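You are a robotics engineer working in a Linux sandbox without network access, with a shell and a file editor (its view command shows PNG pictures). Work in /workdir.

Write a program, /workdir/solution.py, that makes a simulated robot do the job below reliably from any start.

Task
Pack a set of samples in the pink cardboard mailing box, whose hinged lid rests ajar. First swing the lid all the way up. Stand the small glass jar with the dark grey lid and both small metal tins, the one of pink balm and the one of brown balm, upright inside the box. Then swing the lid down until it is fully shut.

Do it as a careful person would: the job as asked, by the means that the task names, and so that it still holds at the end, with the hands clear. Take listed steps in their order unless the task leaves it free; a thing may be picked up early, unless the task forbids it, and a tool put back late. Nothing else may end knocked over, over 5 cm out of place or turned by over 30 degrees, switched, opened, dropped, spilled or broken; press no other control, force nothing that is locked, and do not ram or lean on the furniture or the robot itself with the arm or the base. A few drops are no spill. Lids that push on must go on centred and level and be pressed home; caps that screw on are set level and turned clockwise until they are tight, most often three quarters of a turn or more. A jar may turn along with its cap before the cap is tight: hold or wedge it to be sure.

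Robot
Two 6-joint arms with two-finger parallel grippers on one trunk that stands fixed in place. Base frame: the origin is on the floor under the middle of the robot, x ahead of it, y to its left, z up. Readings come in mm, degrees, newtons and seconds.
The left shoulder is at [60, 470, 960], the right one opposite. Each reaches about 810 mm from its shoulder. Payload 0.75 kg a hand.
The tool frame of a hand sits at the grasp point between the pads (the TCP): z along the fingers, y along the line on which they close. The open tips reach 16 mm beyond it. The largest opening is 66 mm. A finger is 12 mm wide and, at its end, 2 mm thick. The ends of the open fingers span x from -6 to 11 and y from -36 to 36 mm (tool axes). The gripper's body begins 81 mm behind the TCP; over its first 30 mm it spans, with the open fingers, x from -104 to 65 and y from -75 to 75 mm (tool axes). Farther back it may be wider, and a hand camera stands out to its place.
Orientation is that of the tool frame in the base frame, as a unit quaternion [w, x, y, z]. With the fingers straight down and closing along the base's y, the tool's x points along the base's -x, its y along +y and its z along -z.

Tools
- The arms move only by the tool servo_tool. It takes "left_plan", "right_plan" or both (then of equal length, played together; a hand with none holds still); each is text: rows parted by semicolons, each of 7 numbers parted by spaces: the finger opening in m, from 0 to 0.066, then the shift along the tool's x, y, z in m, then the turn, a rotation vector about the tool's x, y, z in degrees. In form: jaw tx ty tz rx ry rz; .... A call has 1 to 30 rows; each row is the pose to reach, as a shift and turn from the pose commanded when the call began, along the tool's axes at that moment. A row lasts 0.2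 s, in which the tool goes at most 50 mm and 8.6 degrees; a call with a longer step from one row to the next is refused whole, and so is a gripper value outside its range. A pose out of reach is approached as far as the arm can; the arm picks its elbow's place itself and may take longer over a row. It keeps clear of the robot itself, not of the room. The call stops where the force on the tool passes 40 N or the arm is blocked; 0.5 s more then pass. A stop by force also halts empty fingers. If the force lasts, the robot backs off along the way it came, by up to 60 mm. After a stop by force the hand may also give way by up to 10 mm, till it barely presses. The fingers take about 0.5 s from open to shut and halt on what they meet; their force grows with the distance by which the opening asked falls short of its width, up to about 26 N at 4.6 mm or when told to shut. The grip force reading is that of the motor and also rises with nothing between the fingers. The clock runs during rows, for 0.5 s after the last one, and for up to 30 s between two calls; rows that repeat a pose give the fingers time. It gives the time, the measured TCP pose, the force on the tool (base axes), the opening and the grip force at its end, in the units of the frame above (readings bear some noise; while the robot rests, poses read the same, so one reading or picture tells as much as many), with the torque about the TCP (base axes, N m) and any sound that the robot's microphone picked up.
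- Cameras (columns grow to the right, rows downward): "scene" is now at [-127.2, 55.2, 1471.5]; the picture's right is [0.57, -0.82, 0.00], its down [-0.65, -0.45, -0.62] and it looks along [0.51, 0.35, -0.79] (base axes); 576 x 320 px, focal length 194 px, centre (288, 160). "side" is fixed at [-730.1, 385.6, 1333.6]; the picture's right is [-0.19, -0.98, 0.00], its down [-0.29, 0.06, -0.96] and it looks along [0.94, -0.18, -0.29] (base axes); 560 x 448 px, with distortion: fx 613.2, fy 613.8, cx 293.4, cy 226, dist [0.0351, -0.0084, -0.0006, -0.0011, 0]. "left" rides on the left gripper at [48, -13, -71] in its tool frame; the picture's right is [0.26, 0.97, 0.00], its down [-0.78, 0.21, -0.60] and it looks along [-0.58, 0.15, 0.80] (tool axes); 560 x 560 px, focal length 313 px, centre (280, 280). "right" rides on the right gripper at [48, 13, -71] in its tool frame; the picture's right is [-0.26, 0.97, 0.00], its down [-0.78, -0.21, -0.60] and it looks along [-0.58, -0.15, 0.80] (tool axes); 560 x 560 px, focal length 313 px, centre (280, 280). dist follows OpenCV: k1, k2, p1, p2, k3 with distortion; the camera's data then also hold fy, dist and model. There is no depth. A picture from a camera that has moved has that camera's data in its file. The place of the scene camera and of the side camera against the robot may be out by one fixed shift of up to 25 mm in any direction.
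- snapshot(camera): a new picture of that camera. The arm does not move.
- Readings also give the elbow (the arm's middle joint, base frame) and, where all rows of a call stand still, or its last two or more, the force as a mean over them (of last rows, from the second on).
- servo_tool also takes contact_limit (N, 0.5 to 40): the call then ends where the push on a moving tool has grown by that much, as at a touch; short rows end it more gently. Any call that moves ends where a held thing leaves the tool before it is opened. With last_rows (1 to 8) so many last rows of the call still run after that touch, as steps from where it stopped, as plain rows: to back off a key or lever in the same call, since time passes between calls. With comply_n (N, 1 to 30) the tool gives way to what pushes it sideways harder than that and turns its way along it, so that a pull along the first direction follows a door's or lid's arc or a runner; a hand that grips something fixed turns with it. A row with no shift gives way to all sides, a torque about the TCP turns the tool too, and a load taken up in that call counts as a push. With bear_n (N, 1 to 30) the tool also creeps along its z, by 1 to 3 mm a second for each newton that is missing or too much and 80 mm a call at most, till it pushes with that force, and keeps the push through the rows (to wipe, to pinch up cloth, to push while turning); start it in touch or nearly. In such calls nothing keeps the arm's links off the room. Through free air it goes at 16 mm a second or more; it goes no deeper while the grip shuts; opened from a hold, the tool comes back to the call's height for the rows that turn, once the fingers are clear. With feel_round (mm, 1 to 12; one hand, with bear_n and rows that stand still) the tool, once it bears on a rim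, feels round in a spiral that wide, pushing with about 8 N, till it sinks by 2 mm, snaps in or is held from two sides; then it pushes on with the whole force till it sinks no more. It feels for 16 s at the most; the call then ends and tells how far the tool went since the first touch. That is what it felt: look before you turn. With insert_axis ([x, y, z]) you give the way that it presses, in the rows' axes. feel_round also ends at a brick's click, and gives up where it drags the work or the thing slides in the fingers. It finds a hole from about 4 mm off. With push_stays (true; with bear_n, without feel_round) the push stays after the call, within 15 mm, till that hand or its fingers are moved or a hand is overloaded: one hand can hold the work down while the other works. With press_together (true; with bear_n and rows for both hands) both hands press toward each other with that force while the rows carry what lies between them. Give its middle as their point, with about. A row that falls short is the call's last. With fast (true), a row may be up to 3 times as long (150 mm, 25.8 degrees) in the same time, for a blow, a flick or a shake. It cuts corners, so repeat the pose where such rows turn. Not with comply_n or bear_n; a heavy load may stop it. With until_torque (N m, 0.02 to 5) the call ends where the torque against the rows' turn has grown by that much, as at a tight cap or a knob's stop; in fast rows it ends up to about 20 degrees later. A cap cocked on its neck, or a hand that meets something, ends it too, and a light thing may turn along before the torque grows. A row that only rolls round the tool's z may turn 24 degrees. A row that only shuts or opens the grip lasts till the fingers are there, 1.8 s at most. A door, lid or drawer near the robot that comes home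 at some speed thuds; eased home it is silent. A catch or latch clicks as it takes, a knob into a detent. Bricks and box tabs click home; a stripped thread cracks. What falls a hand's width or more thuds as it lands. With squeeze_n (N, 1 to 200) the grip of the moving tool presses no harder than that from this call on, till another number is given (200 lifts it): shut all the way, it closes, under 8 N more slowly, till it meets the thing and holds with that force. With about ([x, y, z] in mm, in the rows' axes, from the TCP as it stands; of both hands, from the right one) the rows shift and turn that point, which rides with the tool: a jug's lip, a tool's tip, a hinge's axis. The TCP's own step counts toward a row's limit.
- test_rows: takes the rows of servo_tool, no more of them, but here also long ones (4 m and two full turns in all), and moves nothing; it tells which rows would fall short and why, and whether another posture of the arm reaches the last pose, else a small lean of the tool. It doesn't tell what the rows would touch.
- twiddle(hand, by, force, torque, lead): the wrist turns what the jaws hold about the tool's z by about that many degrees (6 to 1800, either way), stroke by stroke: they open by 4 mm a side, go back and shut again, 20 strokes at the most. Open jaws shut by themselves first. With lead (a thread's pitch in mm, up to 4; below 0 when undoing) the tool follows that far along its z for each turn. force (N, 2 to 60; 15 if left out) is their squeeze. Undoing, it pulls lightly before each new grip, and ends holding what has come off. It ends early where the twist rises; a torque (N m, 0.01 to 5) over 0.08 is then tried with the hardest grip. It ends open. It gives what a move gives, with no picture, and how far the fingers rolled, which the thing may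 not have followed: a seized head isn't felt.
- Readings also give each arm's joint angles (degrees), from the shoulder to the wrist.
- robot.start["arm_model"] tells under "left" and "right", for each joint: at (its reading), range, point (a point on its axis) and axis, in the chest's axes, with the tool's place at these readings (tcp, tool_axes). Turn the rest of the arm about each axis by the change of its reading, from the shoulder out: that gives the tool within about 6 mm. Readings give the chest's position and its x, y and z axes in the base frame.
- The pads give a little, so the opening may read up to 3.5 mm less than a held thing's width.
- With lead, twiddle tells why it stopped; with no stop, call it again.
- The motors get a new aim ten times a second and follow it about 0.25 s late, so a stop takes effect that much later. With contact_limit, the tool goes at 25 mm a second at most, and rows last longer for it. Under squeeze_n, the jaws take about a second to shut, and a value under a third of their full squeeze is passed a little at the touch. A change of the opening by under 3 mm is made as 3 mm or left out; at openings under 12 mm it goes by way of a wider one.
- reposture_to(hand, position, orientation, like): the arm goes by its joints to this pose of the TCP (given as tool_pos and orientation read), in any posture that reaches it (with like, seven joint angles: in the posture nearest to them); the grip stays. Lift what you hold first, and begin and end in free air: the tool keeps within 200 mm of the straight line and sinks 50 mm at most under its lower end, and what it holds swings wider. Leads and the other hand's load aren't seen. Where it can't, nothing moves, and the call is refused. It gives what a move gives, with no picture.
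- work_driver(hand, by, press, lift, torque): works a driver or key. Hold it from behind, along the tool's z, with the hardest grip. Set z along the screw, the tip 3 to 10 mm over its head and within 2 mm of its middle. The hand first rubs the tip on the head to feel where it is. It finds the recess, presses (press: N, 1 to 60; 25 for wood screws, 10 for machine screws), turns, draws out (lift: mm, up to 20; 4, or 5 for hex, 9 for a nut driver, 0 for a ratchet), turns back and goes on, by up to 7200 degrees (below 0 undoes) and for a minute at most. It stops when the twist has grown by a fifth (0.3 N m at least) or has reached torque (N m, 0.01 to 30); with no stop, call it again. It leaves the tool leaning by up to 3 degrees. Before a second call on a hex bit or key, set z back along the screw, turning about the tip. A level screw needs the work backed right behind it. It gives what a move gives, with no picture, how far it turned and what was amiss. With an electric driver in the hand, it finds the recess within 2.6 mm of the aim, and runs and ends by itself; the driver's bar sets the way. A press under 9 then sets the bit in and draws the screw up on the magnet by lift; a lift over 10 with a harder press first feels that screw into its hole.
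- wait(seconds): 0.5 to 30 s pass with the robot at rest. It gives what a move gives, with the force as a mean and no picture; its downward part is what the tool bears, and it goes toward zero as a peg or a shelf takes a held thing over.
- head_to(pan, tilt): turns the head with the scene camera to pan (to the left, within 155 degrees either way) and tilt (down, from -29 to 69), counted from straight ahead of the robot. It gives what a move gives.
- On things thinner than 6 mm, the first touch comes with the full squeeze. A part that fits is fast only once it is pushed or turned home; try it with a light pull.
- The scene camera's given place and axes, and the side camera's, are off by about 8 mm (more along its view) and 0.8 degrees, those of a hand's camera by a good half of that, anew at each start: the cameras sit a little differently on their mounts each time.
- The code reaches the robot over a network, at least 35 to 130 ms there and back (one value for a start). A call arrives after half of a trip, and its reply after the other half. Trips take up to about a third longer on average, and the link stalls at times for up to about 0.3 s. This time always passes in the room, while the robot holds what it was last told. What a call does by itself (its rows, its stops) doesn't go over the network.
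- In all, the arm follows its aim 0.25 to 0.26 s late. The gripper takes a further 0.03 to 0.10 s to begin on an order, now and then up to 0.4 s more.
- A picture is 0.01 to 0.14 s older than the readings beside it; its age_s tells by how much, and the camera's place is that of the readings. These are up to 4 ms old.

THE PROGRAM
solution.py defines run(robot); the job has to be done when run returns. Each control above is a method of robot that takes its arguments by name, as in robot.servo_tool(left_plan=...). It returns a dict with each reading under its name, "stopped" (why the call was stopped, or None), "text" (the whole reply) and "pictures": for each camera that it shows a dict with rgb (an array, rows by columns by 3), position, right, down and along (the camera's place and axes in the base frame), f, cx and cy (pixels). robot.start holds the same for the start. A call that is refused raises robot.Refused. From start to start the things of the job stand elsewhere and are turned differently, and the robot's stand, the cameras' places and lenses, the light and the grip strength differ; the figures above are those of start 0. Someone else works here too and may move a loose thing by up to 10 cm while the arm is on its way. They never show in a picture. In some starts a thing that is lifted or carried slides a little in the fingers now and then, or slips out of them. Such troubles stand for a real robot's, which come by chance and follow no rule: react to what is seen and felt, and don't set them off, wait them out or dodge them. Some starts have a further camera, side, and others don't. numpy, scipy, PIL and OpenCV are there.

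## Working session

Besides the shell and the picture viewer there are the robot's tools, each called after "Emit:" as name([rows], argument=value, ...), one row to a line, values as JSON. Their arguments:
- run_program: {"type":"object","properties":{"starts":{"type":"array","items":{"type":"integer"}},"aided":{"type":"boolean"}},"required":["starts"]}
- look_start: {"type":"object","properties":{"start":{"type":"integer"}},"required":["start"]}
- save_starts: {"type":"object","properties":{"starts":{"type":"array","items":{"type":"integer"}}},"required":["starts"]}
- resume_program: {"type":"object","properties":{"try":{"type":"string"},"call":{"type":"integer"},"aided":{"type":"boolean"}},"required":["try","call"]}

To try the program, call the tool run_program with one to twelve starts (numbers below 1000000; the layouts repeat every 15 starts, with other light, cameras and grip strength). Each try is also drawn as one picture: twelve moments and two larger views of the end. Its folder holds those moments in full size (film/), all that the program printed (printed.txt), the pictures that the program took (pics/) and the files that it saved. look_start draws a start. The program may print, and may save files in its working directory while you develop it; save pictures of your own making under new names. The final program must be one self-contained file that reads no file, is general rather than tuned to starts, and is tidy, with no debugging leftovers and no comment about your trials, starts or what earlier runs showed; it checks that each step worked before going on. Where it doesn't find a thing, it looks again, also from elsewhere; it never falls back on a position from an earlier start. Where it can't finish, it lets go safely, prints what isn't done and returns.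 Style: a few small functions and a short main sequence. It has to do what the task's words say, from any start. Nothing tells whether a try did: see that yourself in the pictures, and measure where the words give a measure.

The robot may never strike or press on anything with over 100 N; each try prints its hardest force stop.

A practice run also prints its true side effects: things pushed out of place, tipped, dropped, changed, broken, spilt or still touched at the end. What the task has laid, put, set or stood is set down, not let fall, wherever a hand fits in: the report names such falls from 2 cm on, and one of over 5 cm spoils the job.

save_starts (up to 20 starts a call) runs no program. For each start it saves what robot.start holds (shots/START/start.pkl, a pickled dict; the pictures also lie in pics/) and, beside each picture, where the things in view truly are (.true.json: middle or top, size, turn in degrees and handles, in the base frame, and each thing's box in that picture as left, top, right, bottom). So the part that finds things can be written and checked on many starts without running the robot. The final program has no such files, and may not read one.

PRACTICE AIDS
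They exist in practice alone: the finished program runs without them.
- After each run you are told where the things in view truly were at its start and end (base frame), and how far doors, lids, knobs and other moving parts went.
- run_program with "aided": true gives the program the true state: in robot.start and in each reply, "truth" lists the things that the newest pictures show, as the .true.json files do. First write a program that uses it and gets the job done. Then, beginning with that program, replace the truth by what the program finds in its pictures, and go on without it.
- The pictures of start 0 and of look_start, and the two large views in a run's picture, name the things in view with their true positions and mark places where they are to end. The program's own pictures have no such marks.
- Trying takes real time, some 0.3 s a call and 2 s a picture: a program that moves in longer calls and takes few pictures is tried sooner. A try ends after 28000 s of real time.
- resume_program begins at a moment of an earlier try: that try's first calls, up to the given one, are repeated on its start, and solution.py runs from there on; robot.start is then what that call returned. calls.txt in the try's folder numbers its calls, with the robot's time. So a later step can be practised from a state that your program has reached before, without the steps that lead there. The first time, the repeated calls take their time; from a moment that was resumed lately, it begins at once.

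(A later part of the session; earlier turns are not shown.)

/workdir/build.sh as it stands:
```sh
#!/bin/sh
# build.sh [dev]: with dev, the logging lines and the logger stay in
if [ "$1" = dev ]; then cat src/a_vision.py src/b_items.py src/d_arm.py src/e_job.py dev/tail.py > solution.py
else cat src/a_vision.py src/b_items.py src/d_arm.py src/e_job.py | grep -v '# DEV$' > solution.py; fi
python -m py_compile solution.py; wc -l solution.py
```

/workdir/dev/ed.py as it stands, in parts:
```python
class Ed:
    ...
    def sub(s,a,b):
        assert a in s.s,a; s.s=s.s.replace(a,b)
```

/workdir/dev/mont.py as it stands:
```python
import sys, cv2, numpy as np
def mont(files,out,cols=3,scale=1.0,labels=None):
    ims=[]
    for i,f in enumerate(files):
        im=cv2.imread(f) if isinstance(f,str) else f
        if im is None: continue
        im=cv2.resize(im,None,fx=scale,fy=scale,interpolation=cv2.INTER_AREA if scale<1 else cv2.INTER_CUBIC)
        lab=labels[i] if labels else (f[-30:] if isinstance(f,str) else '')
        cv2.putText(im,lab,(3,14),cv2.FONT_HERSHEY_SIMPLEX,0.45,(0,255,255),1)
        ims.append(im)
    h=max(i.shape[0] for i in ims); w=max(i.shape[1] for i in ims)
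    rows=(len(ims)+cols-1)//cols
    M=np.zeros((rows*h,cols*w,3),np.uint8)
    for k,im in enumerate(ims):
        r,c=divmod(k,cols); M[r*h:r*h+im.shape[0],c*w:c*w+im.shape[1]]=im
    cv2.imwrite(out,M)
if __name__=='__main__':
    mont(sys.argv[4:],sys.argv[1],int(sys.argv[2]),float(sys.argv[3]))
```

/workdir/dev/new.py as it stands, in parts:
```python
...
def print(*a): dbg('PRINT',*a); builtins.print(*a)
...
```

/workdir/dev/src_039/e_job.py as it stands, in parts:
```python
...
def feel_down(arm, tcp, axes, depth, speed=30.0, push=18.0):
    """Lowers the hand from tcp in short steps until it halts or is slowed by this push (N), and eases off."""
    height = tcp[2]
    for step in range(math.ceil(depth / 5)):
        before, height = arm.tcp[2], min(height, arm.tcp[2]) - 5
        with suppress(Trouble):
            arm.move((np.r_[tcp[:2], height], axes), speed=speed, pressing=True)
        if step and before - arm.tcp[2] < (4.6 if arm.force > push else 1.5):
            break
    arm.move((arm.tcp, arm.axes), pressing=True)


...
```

```bash
cd /workdir && ls runs/040_start338/pics | grep png | tr '\n' ' '; sed -n 160,200p runs/040_start338/calls.txt | tr '\n' ';'; wc -l runs/040_start338/calls.txt
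```

```text
000_left.png 000_right.png 000_scene.png 000_side.png 005_left.png 008_left.png 011_left.png 020_left.png 022_left.png 025_left.png 027_left.png 029_left.png 031_left.png 034_left.png 036_left.png 038_left.png 040_left.png 043_left.png 045_left.png 050_left.png 052_left.png 055_left.png 061_left.png 080_left.png 082_left.png 085_left.png 087_left.png 089_left.png 091_left.png 094_left.png 096_left.png 098_left.png 100_left.png 104_left.png 106_left.png 108_left.png 122_left.png 124_left.png 126_left.png 128_left.png 130_left.png 133_left.png 135_left.png 137_left.png 139_left.png 141_left.png 144_left.png 147_left.png 150_left.png 152_left.png 164_left.png 166_left.png 168_left.png 170_left.png 172_left.png 174_left.png 177_left.png 179_left.png 181_left.png 183_left.png 185_left.png 189_left.png 191_left.png 193_left.png 202_left.png 204_left.png 207_left.png 209_left.png 211_left.png 213_left.png 215_left.png 217_left.png 219_left.png 221_left.png 223_left.png 226_left.png 228_left.png 230_left.png 232_left.png 234_left.png 236_left.png 238_left.png 240_left.png 242_left.png 245_left.png 247_left.png 249_left.png 251_left.png 253_left.png 255_left.png 257_left.png 259_left.png 261_left.png 264_left.png 267_left.png 269_left.png 271_left.png 273_left.png 275_left.png 277_left.png 279_left.png 281_left.png 283_left.png 286_left.png 288_left.png 290_left.png 292_left.png 295_left.png 297_left.png 300_left.png 306_left.png 322_left.png 325_left.png 327_left.png 329_left.png 331_left.png 333_left.png 335_left.png 337_left.png 339_left.png 341_left.png 344_left.png 346_left.png 348_left.png 350_left.png 352_left.png 354_left.png 356_left.png 358_left.png 360_left.png 362_left.png 364_left.png 366_left.png 368_left.png 370_left.png 373_left.png 375_left.png 377_left.png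 379_left.png 381_left.png 384_left.png 386_left.png 388_left.png 391_left.png 393_left.png 395_left.png 397_left.png 399_left.png 401_left.png 403_left.png 405_left.png 407_left.png 409_left.png 160 210.1 s servo_tool;161 211.3 s servo_tool;162 211.4 s snapshot;163 213.6 s servo_tool;164 213.7 s snapshot;165 215.3 s servo_tool;166 215.4 s snapshot;167 217.3 s servo_tool;168 219.9 s servo_tool;169 223.6 s servo_tool;170 224.4 s reposture_to;171 226.0 s servo_tool;172 227.8 s servo_tool;173 231.2 s servo_tool;174 231.3 s snapshot;175 233.9 s servo_tool;176 234.0 s snapshot;177 235.4 s servo_tool;178 235.5 s snapshot;179 236.9 s servo_tool;180 237.0 s snapshot;181 238.5 s servo_tool;182 238.6 s snapshot;183 240.0 s servo_tool;184 240.1 s snapshot;185 241.5 s servo_tool;186 241.6 s snapshot;187 243.1 s servo_tool;188 243.2 s snapshot;189 244.6 s servo_tool;190 244.7 s snapshot;191 246.1 s servo_tool;192 246.2 s snapshot;193 247.7 s servo_tool;194 247.7 s snapshot;195 255.1 s servo_tool;196 255.2 s snapshot;197 256.6 s servo_tool;198 256.7 s snapshot;199 258.1 s servo_tool;200 258.2 s snapshot;375 runs/040_start338/calls.txt
```

View /workdir/runs/040_start338/film.png

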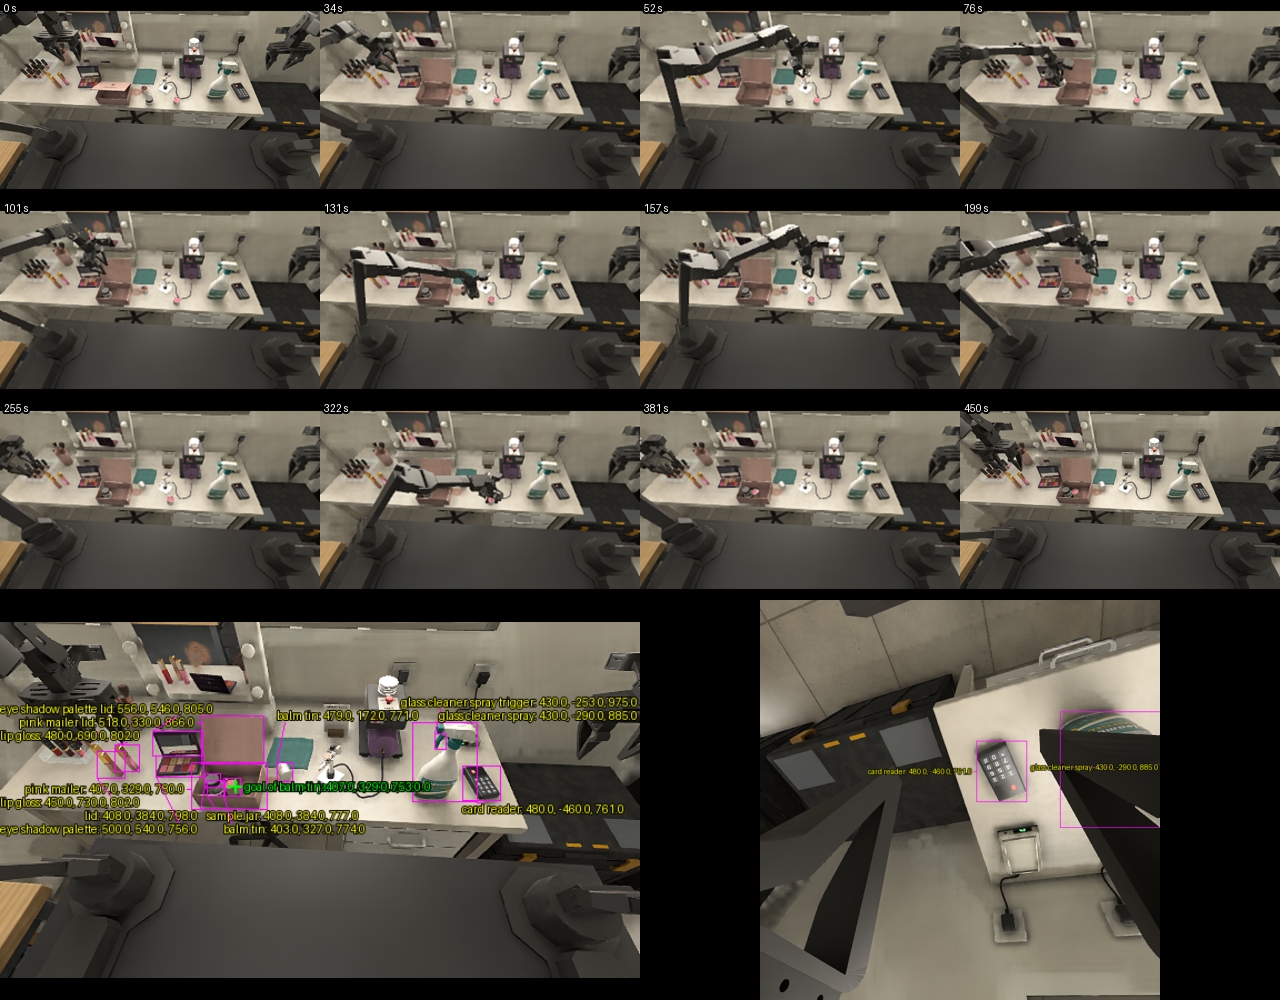

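```bash
cd /workdir && P=runs/040_start338/pics; python dev/mont.py /tmp/m.png 3 0.8 $P/189_left.png $P/193_left.png $P/202_left.png $P/204_left.png $P/207_left.png $P/209_left.png
```

```text
(no output)
```

View /tmp/m.png

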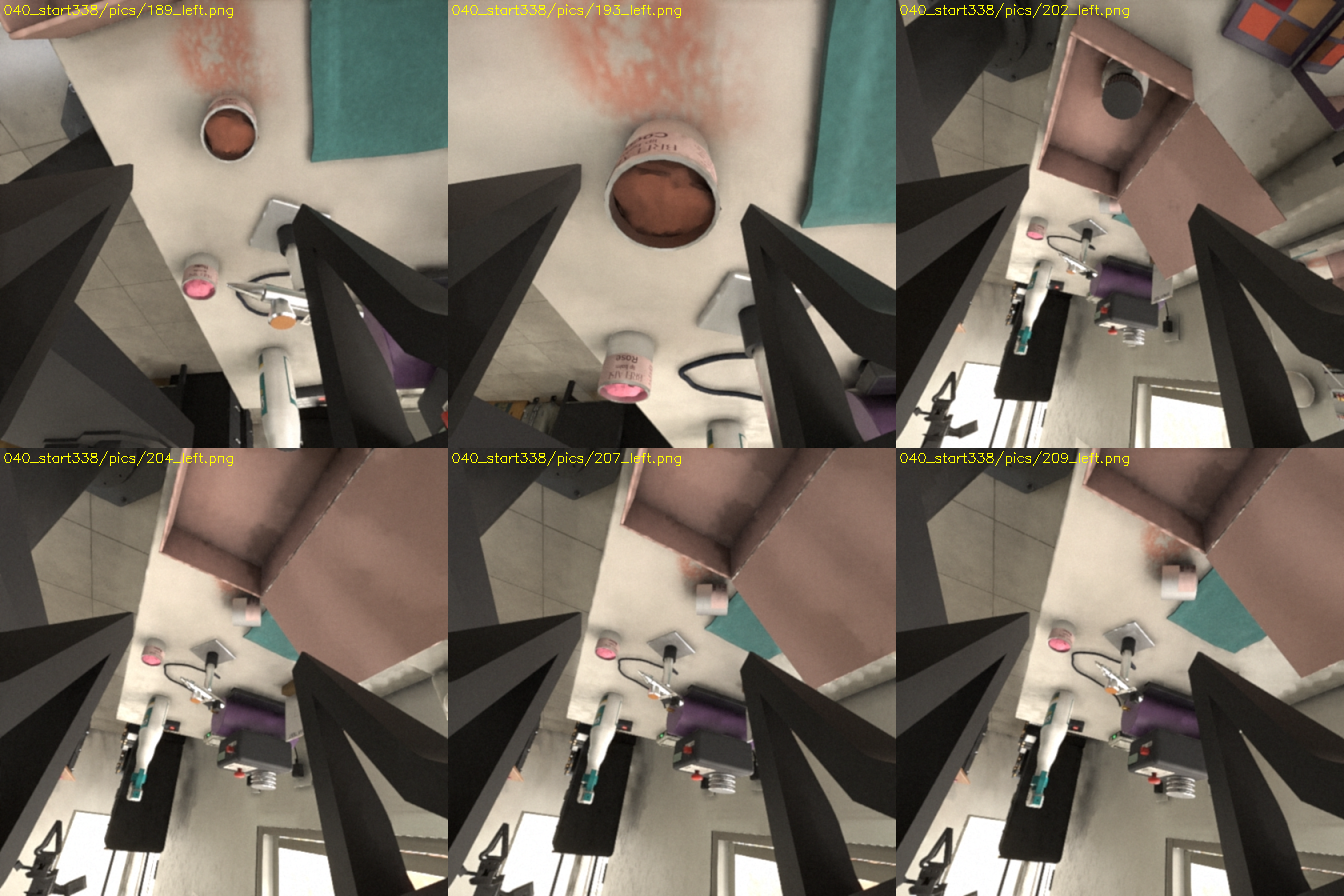

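```bash
cd /workdir && P=runs/040_start338/pics; python dev/mont.py /tmp/m.png 3 0.8 $P/211_left.png $P/213_left.png $P/215_left.png $P/217_left.png $P/219_left.png $P/221_left.png; cat dev/force_drop.py; cat dev/tail.py
```

```text
# dev only: the first time each tin hangs over the box, open the fingers there
_set_down=set_down; DROPPED=set(); RNG=np.random.default_rng()
def set_down(arm,thing,foot,axes):
    if thing!=JAR and thing not in DROPPED and arm.tcp[2]>860 and foot[1]>240:
        DROPPED.add(thing); arm.move((arm.tcp+[RNG.uniform(-22,22),0,0],axes)); arm.grip(OPEN); raise Trouble('test drop')
    _set_down(arm,thing,foot,axes)


# ---- DEV TAIL
import pickle, time
np.set_printoptions(suppress=True, linewidth=200, precision=1)
LOG=[]; TRUE={}; LINES=[]
def dbg(*a): LINES.append(' '.join(str(x) for x in a))
class Spy:
    def __init__(s,r): s.r=r; s.start=r.start; s.Refused=r.Refused; s.n=0; s.last={}; s.seen={}; s.note(r.start)
    def note(s,rep):
        for t in rep.get('truth',[]):
            n=t['name']
            if n=='balm tin':
                c=np.array(t['centre']); old=[k for k in TRUE if k.startswith('tin')]; both=[u for u in rep['truth'] if u['name']==n]
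                if len(both)==2: n='tin%d'%both.index(t)
                else: n=min(old,key=lambda k:np.linalg.norm(TRUE[k][0]-c)) if len(old)==2 else None
                if n and len(both)<2 and np.linalg.norm(TRUE[n][0]-c)>60: n='one'
                if n is None: continue
            elif n=='pink mailer lid': TRUE['lid']=t['now']; continue
            elif n=='lid' or 'centre' not in t or sum(u['name']==n for u in rep['truth'])>1: continue
            v=(np.array(t['centre']),t.get('yaw'),t.get('tilt') or 0)
            if n not in TRUE or np.abs(TRUE[n][0]-v[0]).max()>1.5 or abs(TRUE[n][2]-v[2])>3: dbg('      TRUE',n,*v); TRUE[n]=v
    def __getattr__(s,name):
        def call(**k):
            rep=getattr(s.r,name)(**k); s.n+=1; s.note(rep)
            if rep['stopped'] or 'heard' in rep['text']: dbg('   !! call',s.n,name,rep['stopped'],[l for l in rep['text'].split('\n') if 'heard' in l])
            if 'out of reach' in rep['text']: dbg('   !! call',s.n,[l[50:] for l in rep['text'].split('\n') if 'out of reach' in l])
            s.last=rep; return rep
        return call
_move,_look=Arm.move,Arm.look
def move(s,*p,**k):
    try: _move(s,*p,**k)
    finally: dbg('   #%d %s to'%(s.robot.n,s.hand[0]),p[-1][0],'h%.0f'%heading_of(np.cross(p[-1][1][:,1],UP)),'err',s.tcp-p[-1][0],'%.1f'%angle_between(s.axes,p[-1][1]),'w',s.opening,'F%.0f'%np.linalg.norm(s.robot.last.get(s.hand+'_contact_force',0)),'lid',TRUE.get('lid'))
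def look(s):
    v=_look(s); rep=s.robot.last; pic=dict(rep['pictures'][s.hand]); pic['rgb']=cv2.imencode('.png',pic['rgb'])[1]
    LOG.append(dict(n=s.robot.n,hand=s.hand,pic=pic,tcp=s.tcp,axes=s.axes,tilt=s.tilt,mount=s.mount,opening=s.opening,truth=rep.get('truth'),true=dict(TRUE))); dbg('   #%d look %d'%(s.robot.n,len(LOG)-1)); return v
Arm.move,Arm.look=move,look
_run=run
import builtins
def print(*a): dbg('PRINT',*a); builtins.print(*a)
def run(robot):
    try: _run(Spy(robot))
    finally:
        pickle.dump(LOG,open('log.pkl','wb')); open('dbg.txt','w').write('\n'.join(LINES)+'\n')
```

View /tmp/m.png

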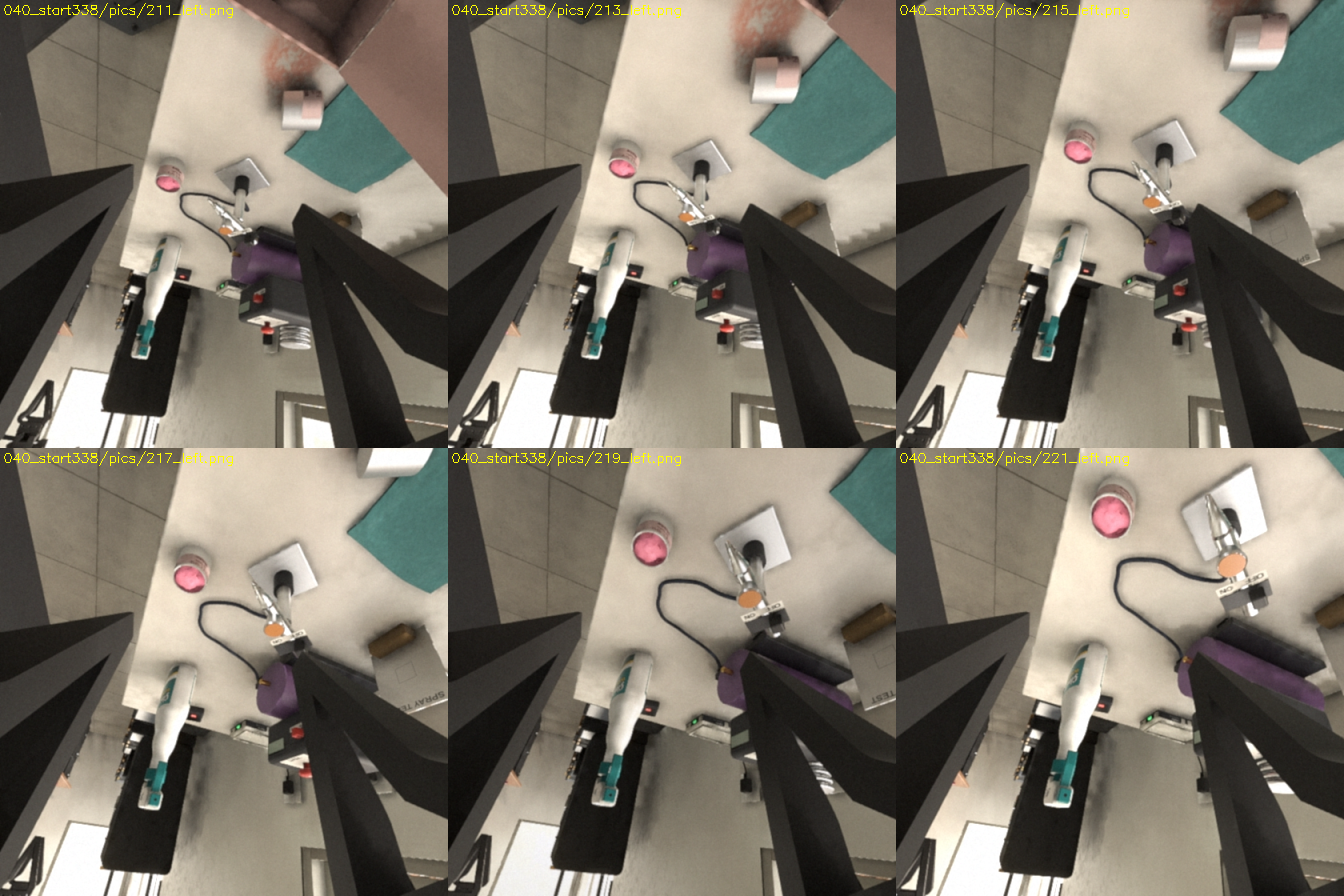

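```bash
cd /workdir && ls dev/*.py | tr '\n' ' '; for r in runs/038_start* runs/037_start* runs/025_start* runs/027_start*; do echo $r; tail -14 $r/dbg.txt | grep -E 'l to' | head -9 | awk '{print}' | sed -E 's/ +/ /g' | sed -E 's/.*err \[ ?([-0-9. ]+)\].* (F[0-9]+) lid (.*)/\1 \2 L\3 |/' | awk '{printf "%s %s %s | ", $3,$4,$5}'; echo; done
```

```text
dev/data.py dev/ed.py dev/fing.py dev/fing2.py dev/force_drop.py dev/force_right.py dev/kin.py dev/lib0.py dev/mont.py dev/new.py dev/old.py dev/ov.py dev/show.py dev/sol_008.py dev/sol_014.py dev/sol_016.py dev/sol_017.py dev/sol_025.py dev/sol_027.py dev/sol_030.py dev/sol_039.py dev/summ.py dev/t_box.py dev/t_box2.py dev/t_box3.py dev/t_cams.py dev/t_cast.py dev/t_close.py dev/t_crop.py dev/t_det.py dev/t_fake.py dev/t_far.py dev/t_feel.py dev/t_feel2.py dev/t_find.py dev/t_held.py dev/t_held2.py dev/t_item.py dev/t_jar.py dev/t_land.py dev/t_lim.py dev/t_plan.py dev/t_pre.py dev/t_pre2.py dev/t_pre3.py dev/t_reach.py dev/t_rob.py dev/t_room.py dev/t_rough.py dev/t_slant.py dev/t_slide.py dev/t_slide2.py dev/t_slip.py dev/t_smoke.py dev/t_st.py dev/t_st2.py dev/t_st3.py dev/t_str.py dev/t_top.py dev/tail.py dev/x_lift.py dev/x_pad.py runs/038_start108
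-0.7 F7 L130.0 | 0.4 F8 L7.5 | 0.9 F5 L5.1 | 1.3 F5 L2.9 | 0.2 F6 L-0.0 | 4.6 F24 L-0.0 | 0.1 F9 L-0.0 | 2.4 F10 L-0.0 | -0.8 F10 L-0.0 | 
runs/038_start1092
1. F7 L6.1 | 0.9 F6 L3.5 | 1.5 F7 L1.5 | 2.9 F13 L-0.0 | 7.4 F23 L-0.0 | -0.1 F6 L-0.0 | 3.9 F9 L-0.0 | -0.9 F10 L-0.0 | 4.5 F12 L-0.0 | 
runs/038_start304
1.3 F18 L130.0 | -0.4 F7 L130.0 | 1.7 F8 L7.3 | 1.5 F7 L4.8 | 1.1 F9 L2.3 | 1.3 F10 L-0.0 | 5.5 F28 L-0.0 | 0.1 F9 L-0.0 | 1.8 F10 L-0.0 | 
runs/038_start326
1.3 F8 L4.1 | 1.8 F9 L2.1 | 2.2 F9 L-0.0 | 6.1 F25 L-0.0 | 0.2 F12 L-0.0 | 1. F11 L-0.0 | -1.1 F10 L-0.0 | 3.3 F15 L-0.0 | 
runs/038_start6
-2.1 F23 L130.0 | 2.5 F8 L130.0 | 0.9 F7 L6.4 | 1.6 F12 L4.4 | 2.2 F8 L2.3 | 2.5 F10 L0.1 | 6.4 F17 L-0.0 | 0. F11 L-0.0 | -1.2 F10 L-0.0 | 
runs/037_start1005
-0.6 F9 LNone | -0.8 F6 LNone | 0.1 F7 LNone | 0.3 F8 LNone | -0.1 F9 LNone | 0.3 F9 LNone | 3.9 F19 LNone | 0. F13 LNone | -0.2 F12 LNone | 
runs/037_start1012
-2.9 F8 LNone | 2.3 F8 LNone | 2. F6 LNone | 2.2 F7 LNone | 1.3 F7 LNone | 3.5 F13 LNone | 8. F25 LNone | 0.2 F13 LNone | 3.7 F12 LNone | 
runs/037_start1034
0.1 F6 LNone | 1.1 F8 LNone | 0.4 F8 LNone | 1.1 F8 LNone | 0.6 F6 LNone | 1.6 F13 LNone | 6. F29 LNone | 0.2 F14 LNone | 0.9 F12 LNone | 
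runs/037_start1064
0.2 F8 LNone | 0.2 F7 LNone | 0.2 F8 LNone | -0.1 F7 LNone | -0.5 F8 LNone | 0.1 F11 LNone | 4.7 F25 LNone | 0. F13 LNone | -0.5 F11 LNone | 
runs/037_start1069
-1.7 F18 LNone | 0.9 F7 LNone | 1.3 F8 LNone | 1.4 F7 LNone | 1. F7 LNone | 1.4 F8 LNone | 5.4 F32 LNone | 0.2 F11 LNone | 2.3 F11 LNone | 
runs/037_start1079
2.2 F5 LNone | 2.1 F7 LNone | 3. F11 LNone | 1. F8 LNone | 3.1 F10 LNone | 2.1 F9 LNone | 6.6 F23 LNone | 0.2 F8 LNone | 1.3 F11 LNone | 
runs/037_start1092
0.2 F17 LNone | -1.5 F15 LNone | 1. F21 LNone | -3.4 F23 LNone | 1.7 F7 LNone | 5.5 F13 LNone | 6.1 F11 LNone | 
runs/037_start328
-3.7 F7 LNone | 2.5 F8 LNone | 1.6 F8 LNone | 1.9 F7 LNone | 1.5 F8 LNone | 2.4 F12 LNone | 7.4 F21 LNone | 0.1 F8 LNone | 4.5 F10 LNone | 
runs/025_start108
1.9 F7 L5.6 | 1.2 F7 L2.8 | 1.2 F8 L0.3 | 4.9 F17 L-0.0 | -0.1 F7 L-0.0 | -3.7 F10 L-0.0 | 0.4 F9 L-0.0 | 1.3 F13 L-0.0 | 
runs/025_start112
-0.3 F7 L130.0 | 1.8 F8 L8.6 | 1.8 F8 L6.2 | 1.9 F9 L3.9 | 1.7 F8 L1.5 | 3.2 F11 L-0.0 | 7.4 F26 L-0.0 | 0.2 F9 L-0.0 | 3.2 F11 L-0.0 | 
runs/025_start135
-0.4 F6 L-0.0 | 0.7 F9 L-0.0 | 4.6 F24 L-0.0 | 0.1 F14 L-0.0 | 1.2 F11 L-0.0 | -2. F10 L-0.0 | 1.4 F15 L-0.0 | 
runs/025_start211
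2.4 F7 L6.9 | 2.8 F8 L4.7 | 1.5 F7 L1.9 | 2.7 F8 L0.2 | 6.2 F14 L-0.0 | 10.7 F25 L-0.0 | 0.2 F9 L-0.0 | -1.8 F11 L-0.0 | -0.1 F10 L-0.0 | 
runs/025_start6
-0.4 F8 L130.0 | 1.3 F7 L6.4 | 2.9 F11 L4.9 | 1.4 F6 L1.9 | 3.2 F10 L0.4 | 6.6 F21 L-0.0 | 11.1 F31 L-0.0 | 0.4 F6 L-0.0 | -1.6 F11 L-0.0 | 
runs/025_start8
-2.6 F25 L130.0 | -2.8 F5 L130.0 | 4.7 F7 L7.2 | 4.1 F7 L4.7 | 3.3 F7 L1.9 | 4.1 F7 L-0.0 | 8.5 F19 L-0.0 | 0.4 F5 L-0.0 | 2.9 F9 L-0.0 | 
runs/027_start302
0.4 F26 LNone | -1.2 F7 LNone | 1.8 F8 LNone | 1.8 F7 LNone | 0.7 F7 LNone | 2.1 F11 LNone | 6.4 F20 LNone | 0. F10 LNone | -0.2 F10 LNone | 
runs/027_start304
-1.4 F19 LNone | -1.5 F7 LNone | 1.4 F8 LNone | 0.9 F8 LNone | 1.1 F7 LNone | 1.6 F9 LNone | 5.9 F32 LNone | 0.1 F13 LNone | 4.7 F10 LNone | 
runs/027_start305
-0.8 F25 LNone | -3.7 F8 LNone | 2.2 F8 LNone | 1.9 F7 LNone | 0.5 F3 LNone | 2.3 F10 LNone | 6.5 F24 LNone | 0.3 F8 LNone | 1.2 F12 LNone | 
```

```bash
cd /workdir && cat dev/x_lift.py | head -50; ls shots | tr '\n' ' '; cat dev/data.py | head -60
```

```text
import numpy as np
from scipy.spatial.transform import Rotation
SQUEEZE, DX, DZ = 8, 6, 0
def show(r, tag):
    print(tag, r["stopped"], r.get("left_tool_pos"), r.get("left_grip_width"), r.get("left_grip_force"), [l for l in r["text"].split("\n") if "heard" in l], [(t["centre"], t.get("tilt")) for t in r.get("truth", []) if "balm" in t["name"]])
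def run(robot):
    k = {} if SQUEEZE is None else dict(squeeze_n=SQUEEZE)
    if DX or DZ:
        a = Rotation.from_quat(np.roll(robot.start["left_orientation"], -1)).as_matrix(); h = a[:, 0] * [1, 1, 0]; h /= np.linalg.norm(h)
        robot.servo_tool(left_plan=";".join(["0.066 %.4f %.4f %.4f 0 0 0" % tuple((h * DX + [0, 0, DZ]) @ a / 1000)] * 2))
    r = robot.servo_tool(left_plan="0 0 0 0 0 0 0;0 0 0 0 0 0 0", **k); show(r, "grip")
    up = Rotation.from_quat(np.roll(r["left_orientation"], -1)).as_matrix()[2]
    s = np.linspace(0, 1, 10)[1:]; z = 0.115 * s * s * (3 - 2 * s)
    show(robot.servo_tool(left_plan=";".join("0 %.4f %.4f %.4f 0 0 0" % tuple(v * up) for v in [*z, z[-1], z[-1], z[-1]])), "lift")
0 1 1005 1006 1007 1008 1009 1010 1011 1012 1013 1014 1016 1017 1018 1019 1020 1021 1022 1023 1024 1025 1026 1027 1028 1029 1031 1032 1033 1034 1035 1036 1037 1038 1039 1040 1041 1042 1043 1044 1046 1047 1048 1049 1050 1051 1052 1053 1054 1055 1056 1057 1058 1059 1061 1062 1063 1064 1065 1066 1067 1068 1069 1070 1071 1072 1073 1074 1076 1077 1078 1079 1080 1081 1082 1083 1084 1085 1086 1087 1088 1089 1091 1092 1093 1094 1095 1096 1097 1098 1099 11 1100 1101 1102 1103 1104 1106 1107 1108 1109 1110 12 13 14 15 16 17 18 19 2 3 328 4 5 6 7 8 9 import pickle,sys,cv2,os,glob,numpy as np
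sys.path[:0]=['dev','src']
from mont import mont
np.set_printoptions(suppress=True,linewidth=200,precision=1)
from scipy.spatial.transform import Rotation
def quat_R(q): return Rotation.from_quat([q[1],q[2],q[3],q[0]]).as_matrix()
NOM={'left':(np.array([47.96,-12.64,-70.5]),Rotation.from_matrix([[.2558,-.7761,-.5764],[.9667,.2054,.1524],[0,-.5962,.8028]]).as_matrix()),
     'right':(np.array([48.05,12.72,-70.37]),Rotation.from_matrix([[-.2567,-.7758,-.5764],[.9665,-.206,-.1531],[0,-.5964,.8027]]).as_matrix())}
def tool_of(pic,h):
    C=np.stack([pic['right'],pic['down'],pic['along']],1); R=Rotation.from_matrix(C@NOM[h][1].T).as_matrix(); return pic['position']-R@NOM[h][0],R
def draw(im,uv,col=(0,255,0)):
    for u in uv:
        if (abs(u)<2000).all(): cv2.circle(im,tuple(np.round(u*8).astype(int)),8,col,-1,cv2.LINE_AA,3)
def load(run):
    L=pickle.load(open(glob.glob(f'runs/{run}/log.pkl')[0],'rb'))
    for r in L: r['pic']['rgb']=cv2.imdecode(r['pic']['rgb'],1)
    return L
```

```bash
cd /workdir && cat > solution.py <<'EOF'
def run(robot):
    s = robot.start
    print(sorted(s.keys()))
    print(s["left_tool_pos"], s["left_contact_force"], s["left_joint angles"], s.get("stopped"))
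    print([t for t in s.get("truth", []) if "lid" in t["name"]])
EOF
```

```text
(no output)
```

Emit:
resume_program(try="040_start342", call=170, aided=true)

```text
start 342: the program ran to its end; ended at 260 s after 0 calls; force stops 0; side effects: none; picture: runs/041_start342/film.png
truly, at the start (base frame, mm): pink mailer lid middle [403.0, 330.0, 847.0], turned to 29.3 degrees (shut 0.0, open 130.0); sample jar middle [360.0, 110.0, 774.0], turned -90.0 degrees; pink mailer inside top [400.0, 330.0, 753.0], turned -90.0 degrees; balm tin middle [342.0, 4.0, 771.0], turned -95.0 degrees; balm tin middle [470.0, 191.0, 771.0], turned 101.0 degrees; glass cleaner spray trigger middle [430.0, -253.0, 975.0], turned to -0.0 degrees (shut 0.0, open 20.0); glass cleaner spray middle [430.0, -290.0, 885.0], turned -90.0 degrees; card reader middle [480.0, -460.0, 761.0], turned -78.0 degrees; pink mailer middle [400.0, 330.0, 780.0], turned -90.0 degrees; eye shadow palette lid middle [556.0, 546.0, 805.0], turned to 105.0 degrees (shut 0.0, open 125.0); airbrush compressor vent valve middle [643.0, -150.0, 939.0], turned to 0.0 degrees (shut 0.0, open 90.0); card reader charger middle [730.0, -450.0, 768.0], turned -90.0 degrees; airbrush compressor power switch middle [596.0, -111.0, 898.0], slid to 0.0 (shut 0.0, open 18.0); eye shadow palette middle [500.0, 540.0, 756.0], turned -84.0 degrees; bulb mirror middle [740.0, 470.0, 985.0], turned -90.0 degrees
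truly, at the end (base frame, mm): pink mailer lid middle [383.0, 328.0, 814.0], turned to 1.8 degrees (shut 0.0, open 130.0); sample jar middle [388.0, 383.0, 777.0], turned 120.0 degrees; balm tin middle [387.0, 324.0, 774.0], turned -100.0 degrees; balm tin middle [388.0, 263.0, 774.0], turned -76.0 degrees; pink mailer middle [389.0, 328.0, 780.0], turned -90.0 degrees; lid middle [388.0, 383.0, 798.0], turned 120.0 degrees; glass cleaner spray trigger middle [430.0, -253.0, 975.0], turned to -0.0 degrees (shut 0.0, open 20.0); eye shadow palette middle [500.0, 540.0, 756.0], turned -84.0 degrees; microfibre cloth middle [585.0, 167.0, 753.0], its own corners [[512.0, 246.0, 754.0], [508.0, 99.0, 753.0], [655.0, 91.0, 755.0], [659.0, 238.0, 754.0]], 100% lying open; glass cleaner spray middle [430.0, -290.0, 885.0], turned -90.0 degrees; airbrush middle [471.0, 25.0, 814.0], turned -120.0 degrees; eye shadow palette lid middle [556.0, 546.0, 805.0], turned to 105.0 degrees (shut 0.0, open 125.0); airbrush holder middle [480.0, 20.0, 767.0], turned -120.0 degrees; airbrush air slider middle [504.0, 17.0, 864.0], slid to 0.0 (shut 0.0, open 18.0); card reader middle [480.0, -460.0, 761.0], turned -78.0 degrees; lip gloss middle [480.0, 690.0, 802.0], turned -90.0 degrees
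truly, parts that move: pink mailer lid turns from 0 (shut) to 130 (open) degrees: 29.3 at the start, 1.8 to 130 on the way, 1.8 at the end; glass cleaner spray trigger turns from 0 (shut) to 20 (open) degrees: -0 at the start, -0 to -0 on the way, -0 at the end; eye shadow palette lid turns from 0 (shut) to 125 (open) degrees: 105 at the start, 105 to 105 on the way, 105 at the end; airbrush compressor vent valve turns from 0 (shut) to 90 (open) degrees: 0 at the start, 0 to 0 on the way, 0 at the end; airbrush compressor power switch slides from 0 (shut) to 18 (open) mm: 0 at the start, 0 to 0 on the way, 0 at the end; bulb mirror power switch slides from 0 (shut) to 18 (open) mm: 0 at the start, 0 to 0 on the way, 0 at the end; airbrush air slider slides from 0 (shut) to 18 (open) mm: 0 at the start, 0 to 0 on the way, 0 at the end; mirror table blushers drawer slides from 0 (shut) to 330 (open) mm: 0 at the start, 0 to 0 on the way, 0 at the end
['arm_model', 'chest axes', 'chest position', 'clock', 'head pan, tilt', "left joints allow a turn about the tool's z of", 'left_contact_force', 'left_elbow', 'left_ft_torque', 'left_grip_force', 'left_grip_width', 'left_joint angles', 'left_orientation', 'left_tool_pos', 'pictures', 'right_contact_force', 'right_elbow', 'right_ft_torque', 'right_grip_force', 'right_grip_width', 'right_joint angles', 'right_orientation', 'right_tool_pos', 'stopped', 'text', 'truth']
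[296.2, 321.9, 831.9] [-3.4, 3.1, 2.4] [32.1, 3.6, 0.0, 134.7, -0.1, 41.4, -56.4] None
[{'name': 'pink mailer lid', 'centre': [383.0, 328.0, 814.0], 'handles': [[316.0, 327.0, 816.0]], 'moves': 'turns', 'axis': [-0.01, 1.0, 0.0], 'pivot': [454.0, 328.0, 812.0], 'now': 1.8, 'shut_open': [0.0, 130.0]}, {'name': 'lid', 'centre': [388.0, 383.0, 798.0], 'size': [44.0, 44.0, 12.0], 'yaw': 120.0, 'tilt': 0, 'foot_top_z': [792.0, 804.0]}, {'name': 'eye shadow palette lid', 'centre': [556.0, 546.0, 805.0], 'handles': [[567.0, 547.0, 847.0]], 'moves': 'turns', 'axis': [-0.1, 0.99, 0.0], 'pivot': [542.0, 544.0, 762.0], 'now': 105.0, 'shut_open': [0.0, 125.0]}, {'name': 'airbrush air slider', 'centre': [504.0, 17.0, 864.0], 'handles': [[504.0, 17.0, 866.0]], 'moves': 'slides', 'axis': [-0.5, -0.87, 0.0], 'now': 0.0, 'shut_open': [0.0, 18.0]}]
```

Emit:
resume_program(try="040_start342", call=171, aided=true)

```text
start 342: the program ran to its end; ended at 262 s after 0 calls; force stops 0; side effects: none; picture: runs/042_start342/film.png
truly, at the start (base frame, mm): pink mailer lid middle [403.0, 330.0, 847.0], turned to 29.3 degrees (shut 0.0, open 130.0); sample jar middle [360.0, 110.0, 774.0], turned -90.0 degrees; pink mailer inside top [400.0, 330.0, 753.0], turned -90.0 degrees; balm tin middle [342.0, 4.0, 771.0], turned -95.0 degrees; balm tin middle [470.0, 191.0, 771.0], turned 101.0 degrees; glass cleaner spray trigger middle [430.0, -253.0, 975.0], turned to -0.0 degrees (shut 0.0, open 20.0); glass cleaner spray middle [430.0, -290.0, 885.0], turned -90.0 degrees; card reader middle [480.0, -460.0, 761.0], turned -78.0 degrees; pink mailer middle [400.0, 330.0, 780.0], turned -90.0 degrees; eye shadow palette lid middle [556.0, 546.0, 805.0],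 turned to 105.0 degrees (shut 0.0, open 125.0); airbrush compressor vent valve middle [643.0, -150.0, 939.0], turned to 0.0 degrees (shut 0.0, open 90.0); card reader charger middle [730.0, -450.0, 768.0], turned -90.0 degrees; airbrush compressor power switch middle [596.0, -111.0, 898.0], slid to 0.0 (shut 0.0, open 18.0); eye shadow palette middle [500.0, 540.0, 756.0], turned -84.0 degrees; bulb mirror middle [740.0, 470.0, 985.0], turned -90.0 degrees
truly, at the end (base frame, mm): pink mailer lid middle [383.0, 328.0, 814.0], turned to 1.4 degrees (shut 0.0, open 130.0); sample jar middle [388.0, 383.0, 777.0], turned 120.0 degrees; balm tin middle [387.0, 324.0, 774.0], turned -100.0 degrees; balm tin middle [388.0, 263.0, 774.0], turned -76.0 degrees; pink mailer middle [389.0, 328.0, 780.0], turned -90.0 degrees; lid middle [388.0, 383.0, 798.0], turned 120.0 degrees; glass cleaner spray trigger middle [430.0, -253.0, 975.0], turned to -0.0 degrees (shut 0.0, open 20.0); eye shadow palette middle [500.0, 540.0, 756.0], turned -84.0 degrees; microfibre cloth middle [585.0, 167.0, 753.0], its own corners [[512.0, 246.0, 754.0], [508.0, 99.0, 753.0], [655.0, 91.0, 755.0], [659.0, 238.0, 754.0]], 100% lying open; glass cleaner spray middle [430.0, -290.0, 885.0], turned -90.0 degrees; airbrush middle [471.0, 25.0, 814.0], turned -120.0 degrees; eye shadow palette lid middle [556.0, 546.0, 805.0], turned to 105.0 degrees (shut 0.0, open 125.0); airbrush holder middle [480.0, 20.0, 767.0], turned -120.0 degrees; airbrush air slider middle [504.0, 17.0, 864.0], slid to 0.0 (shut 0.0, open 18.0); card reader middle [480.0, -460.0, 761.0], turned -78.0 degrees; lip gloss middle [480.0, 690.0, 802.0], turned -90.0 degrees
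truly, parts that move: pink mailer lid turns from 0 (shut) to 130 (open) degrees: 29.3 at the start, 1.4 to 29.3 on the way, 1.4 at the end; glass cleaner spray trigger turns from 0 (shut) to 20 (open) degrees: -0 at the start, -0 to -0 on the way, -0 at the end; eye shadow palette lid turns from 0 (shut) to 125 (open) degrees: 105 at the start, 105 to 105 on the way, 105 at the end; airbrush compressor vent valve turns from 0 (shut) to 90 (open) degrees: 0 at the start, 0 to 0 on the way, 0 at the end; airbrush compressor power switch slides from 0 (shut) to 18 (open) mm: 0 at the start, 0 to 0 on the way, 0 at the end; airbrush air slider slides from 0 (shut) to 18 (open) mm: 0 at the start, 0 to 0 on the way, 0 at the end
['arm_model', 'chest axes', 'chest position', 'clock', 'head pan, tilt', "left joints allow a turn about the tool's z of", 'left_contact_force', 'left_elbow', 'left_ft_torque', 'left_grip_force', 'left_grip_width', 'left_joint angles', 'left_orientation', 'left_tool_pos', 'pictures', 'right_contact_force', 'right_elbow', 'right_ft_torque', 'right_grip_force', 'right_grip_width', 'right_joint angles', 'right_orientation', 'right_tool_pos', 'stopped', 'text', 'truth']
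[301.1, 319.0, 830.5] [-7.7, 3.1, 4.1] [32.2, 4.4, 0.0, 134.1, -0.2, 40.6, -56.0] None
[{'name': 'pink mailer lid', 'centre': [383.0, 328.0, 814.0], 'handles': [[316.0, 327.0, 815.0]], 'moves': 'turns', 'axis': [-0.01, 1.0, 0.0], 'pivot': [454.0, 328.0, 812.0], 'now': 1.4, 'shut_open': [0.0, 130.0]}, {'name': 'lid', 'centre': [388.0, 383.0, 798.0], 'size': [44.0, 44.0, 12.0], 'yaw': 120.0, 'tilt': 0, 'foot_top_z': [792.0, 804.0]}, {'name': 'eye shadow palette lid', 'centre': [556.0, 546.0, 805.0], 'handles': [[567.0, 547.0, 847.0]], 'moves': 'turns', 'axis': [-0.1, 0.99, 0.0], 'pivot': [542.0, 544.0, 762.0], 'now': 105.0, 'shut_open': [0.0, 125.0]}, {'name': 'airbrush air slider', 'centre': [504.0, 17.0, 864.0], 'handles': [[504.0, 17.0, 866.0]], 'moves': 'slides', 'axis': [-0.5, -0.87, 0.0], 'now': 0.0, 'shut_open': [0.0, 18.0]}]
```

```bash
cd /workdir && for f in runs/0{14,16,17,18,24,25,27,28,37,38}_start*/dbg.txt; do grep -q 'PRINT Done' $f && grep '^box' $f | tail -1 | sed -E 's/.*\] (-?[0-9.]+) (-?[0-9.]+) q.*/\2/'; done | sort -n | tr '\n' ' '; echo; cat dev/t_feel.py; cat dev/t_feel2.py
```

```text
-1.4 -1.1 -0.8 -0.5 -0.5 -0.4 -0.4 -0.3 -0.3 -0.2 -0.0 -0.0 0.0 0.0 0.1 0.1 0.2 0.2 0.2 0.2 0.3 0.3 0.3 0.3 0.4 0.4 0.5 0.5 0.5 0.5 0.5 0.6 0.6 0.6 0.7 0.7 0.8 0.8 0.8 0.9 1.0 1.0 1.0 1.1 1.2 1.2 1.2 1.2 1.3 1.3 1.3 1.3 1.4 1.5 1.6 
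import re,glob,sys,numpy as np
for r in sorted(sum((glob.glob(f'runs/{p}*/dbg.txt') for p in sys.argv[1:]),[])):
    M=[]
    for l in open(r):
        m=re.match(r'\s+#(\d+) (\w) to \[(.*?)\] h(\S+) err \[(.*?)\] \S+ w (\S+)',l)
        if m: M.append((np.array(m[3].split(),float),np.array(m[5].split(),float),float(m[6])))
    out=[];i=0
    while i<len(M)-1:
        j=i
        while j+1<len(M) and np.abs(M[j+1][0]-M[j][0]+[0,0,5]).max()<.25: j+=1
        if j>i:
            z=[M[k][0][2]+M[k][1][2] for k in range(i,j+1)]
            out.append(('L' if M[i][2]>60 else '')+' '.join('%.1f'%d for d in -np.diff(z))+' >%.0f'%z[-1])
        i=j+1
    print(r[5:-8],' | '.join(out))
import re,glob,sys,numpy as np
# for every feel_down: sunk/force per step
free=[]
for r in sorted(sum((glob.glob(f'runs/{p}*/dbg.txt') for p in sys.argv[1:]),[])):
    M=[]
    for l in open(r):
        m=re.match(r'\s+#(\d+) (\w) to \[(.*?)\] h(\S+) err \[(.*?)\] \S+ w (\S+) F(-?\d+)',l)
        if m: M.append((np.array(m[3].split(),float),np.array(m[5].split(),float),float(m[6]),int(m[7])))
    out=[];i=0
    while i<len(M)-1:
        j=i
        while j+1<len(M) and np.abs(M[j+1][0][:2]-M[j][0][:2]).max()<.15 and 4.7<M[j][0][2]-M[j+1][0][2]<10: j+=1
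        if j>i+1:
            z=[M[k][0][2]+M[k][1][2] for k in range(i,j+1)]
            out.append(('L' if M[i][2]>60 else '')+'%d '%M[i][3]+' '.join('%.0f/%d'%(d,M[k][3]) for d,k in zip(-np.diff(z),range(i+1,j+1))))
        i=j+1
    print(r[5:-8]); [print('    ',o) for o in out]
```

```bash
cd /workdir && python dev/t_feel2.py 025 027 028 037 038 | grep -v '^0' | sed 's/^ *//' | awk '{n=NF; s=""; for(i=(n>4?n-3:2);i<=n;i++) s=s" "$i; printf "%s%d:%s;", (substr($1,1,1)=="L"?"L":""), n-1, s} NR%4==0{print ""}'
```

```text
9: 4/6 4/10 4/14 0/35;8: 4/10 2/9 4/11 0/22;8: 7/5 4/13 4/12 0/28;10: 5/6 2/13 4/13 0/27;
L4: 5/7 6/7 5/8 1/17;7: 6/6 5/5 3/11 1/21;11: 6/8 2/15 3/17 1/19;7: 7/8 5/15 2/15 3/23;
9: 5/10 3/15 3/17 0/28;L5: 5/9 5/8 4/11 1/26;9: 5/9 3/14 4/16 1/30;11: 4/14 2/12 2/15 0/23;
9: 5/7 2/11 4/12 2/23;10: 5/8 2/13 2/16 3/21;L6: 6/9 5/8 2/21 0/30;L5: 5/8 5/6 4/9 1/24;
8: 5/7 3/11 5/11 2/19;11: 4/9 5/8 3/11 0/24;8: 5/7 5/7 2/11 4/19;L6: 6/7 4/8 2/14 0/25;
6: 6/6 4/12 3/16 1/27;8: 5/4 5/5 5/10 1/15;9: 7/6 4/6 2/16 4/20;6: 7/5 7/5 4/11 2/19;
L5: 6/6 3/10 2/21 0/31;7: 6/8 4/11 4/12 1/25;10: 2/11 4/12 4/14 1/25;9: 3/12 4/14 2/17 -0/29;
L4: 6/7 6/7 4/7 1/19;7: 5/6 3/9 2/13 2/21;8: 5/10 2/14 4/13 0/22;8: 5/9 5/7 3/17 2/18;
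L4: 5/7 6/7 4/11 1/20;6: 6/6 5/7 5/8 2/18;9: 4/13 5/14 5/13 2/28;9: 6/6 2/12 5/11 2/23;
L4: 6/8 5/7 4/9 1/32;6: 6/6 5/13 5/7 2/22;9: 6/7 2/13 5/13 2/25;7: 8/7 4/15 2/13 2/22;
L4: 5/7 6/3 3/10 1/24;9: 5/6 4/8 3/12 3/27;6: 7/5 3/17 2/9 1/19;7: 6/6 6/10 5/10 1/25;
8: 5/6 6/9 2/12 3/22;L4: 4/7 6/8 5/8 1/21;8: 5/8 6/6 3/12 1/25;6: 3/15 6/5 3/18 1/9;
8: 6/6 4/5 3/12 3/19;7: 6/11 7/6 4/17 2/19;L4: 5/8 5/9 4/14 0/28;7: 6/7 5/10 2/17 1/34;
9: 5/16 4/13 5/12 2/29;8: 6/5 4/11 5/11 1/25;L4: 4/10 6/7 5/14 1/26;7: 4/6 6/6 3/12 0/25;
9: 4/7 4/9 4/12 1/24;7: 8/5 3/7 3/12 2/24;L5: 5/8 5/8 2/23 0/31;7: 6/6 3/12 4/15 0/28;
5: 8/6 2/13 9/5 1/12;10: 5/9 4/13 2/15 0/29;8: 6/10 3/17 3/15 0/15;L4: 5/7 6/7 3/11 1/26;
8: 6/6 3/11 3/14 3/25;11: 5/6 4/9 2/7 2/22;9: 6/6 2/12 4/12 0/33;10: 4/8 2/15 4/15 0/24;
L5: 5/8 5/8 5/8 1/26;L5: 5/8 5/9 5/9 1/19;8: 6/7 4/7 2/13 2/22;11: 5/3 3/14 2/17 4/10;
8: 6/6 6/7 3/12 1/22;8: 4/15 4/16 5/12 0/10;7: 6/5 6/6 3/8 2/19;L5: 5/7 6/7 3/13 0/25;
5: 3/7 6/7 5/13 1/16;10: 4/8 4/10 2/17 0/30;10: 3/12 4/10 2/16 0/30;L5: 4/8 6/6 4/13 1/29;
7: 6/6 2/9 3/13 2/25;9: 6/6 3/17 2/17 0/30;9: 5/7 3/10 2/18 0/27;L5: 6/7 4/8 5/11 1/21;
L5: 5/7 6/8 5/11 0/25;8: 5/7 4/14 4/17 0/37;8: 5/11 5/12 5/14 0/29;9: 6/7 4/12 4/11 1/26;
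L4: 5/7 5/7 5/8 1/32;7: 4/6 5/6 2/13 1/24;10: 3/7 4/13 3/16 0/24;6: 8/6 6/10 4/11 1/21;
L5: 7/8 3/10 6/9 0/23;6: 4/6 4/6 5/9 1/21;7: 6/6 5/6 3/14 3/18;8: 4/7 5/6 3/13 0/20;
9: 5/8 2/11 4/11 2/20;5: 8/7 7/14 6/10 1/18;L5: 5/7 5/8 4/12 -0/21;8: 6/6 6/6 3/17 3/20;
8: 4/4 2/14 3/16 1/24;7: 6/7 6/14 5/10 1/26;9: 3/11 4/12 3/18 0/27;L4: 4/5 5/5 6/6 1/24;
8: 5/7 3/13 4/16 0/31;7: 2/11 4/14 4/13 4/21;9: 5/6 3/10 2/14 0/26;L5: 5/6 4/7 4/13 0/23;
6: 7/7 7/5 4/17 2/30;8: 6/5 5/9 3/13 2/25;9: 4/6 3/12 5/15 1/25;L4: 5/7 5/9 5/10 1/28;
7: 5/7 4/11 3/12 1/24;10: 4/9 4/12 3/17 0/30;9: 4/13 3/12 2/16 0/25;L5: 4/8 4/9 5/9 1/25;
8: 6/5 5/6 2/12 3/21;7: 4/12 4/8 8/3 1/15;7: 5/5 4/12 4/9 2/22;2: 5/11 1/11;
L4: 4/12 4/8 5/10 1/17;
```

```bash
cd /workdir && python - <<'EOF'
import sys; sys.path.insert(0,'dev')
from ed import Ed
with Ed('src/e_job.py') as e:
    e.sub('"""Lowers the hand from tcp in short steps until it halts or is slowed by this push (N), and eases off."""',
          '"""Lowers the hand from tcp in short steps until a light push halts it or this one (N) slows it."""')
    e.sub('''        if step and before - arm.tcp[2] < (4.6 if arm.force > push else 1.5):
            break
''','''        sunk = before - arm.tcp[2]
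        if step and ((sunk < 1.5 and arm.force > 14) or (sunk < 4.6 and arm.force > push)):
            break
''')
EOF
./build.sh && cp solution.py dev/sol_043.py && rm -rf dev/src_043 && cp -r src dev/src_043
```

```text
1044 solution.py
```

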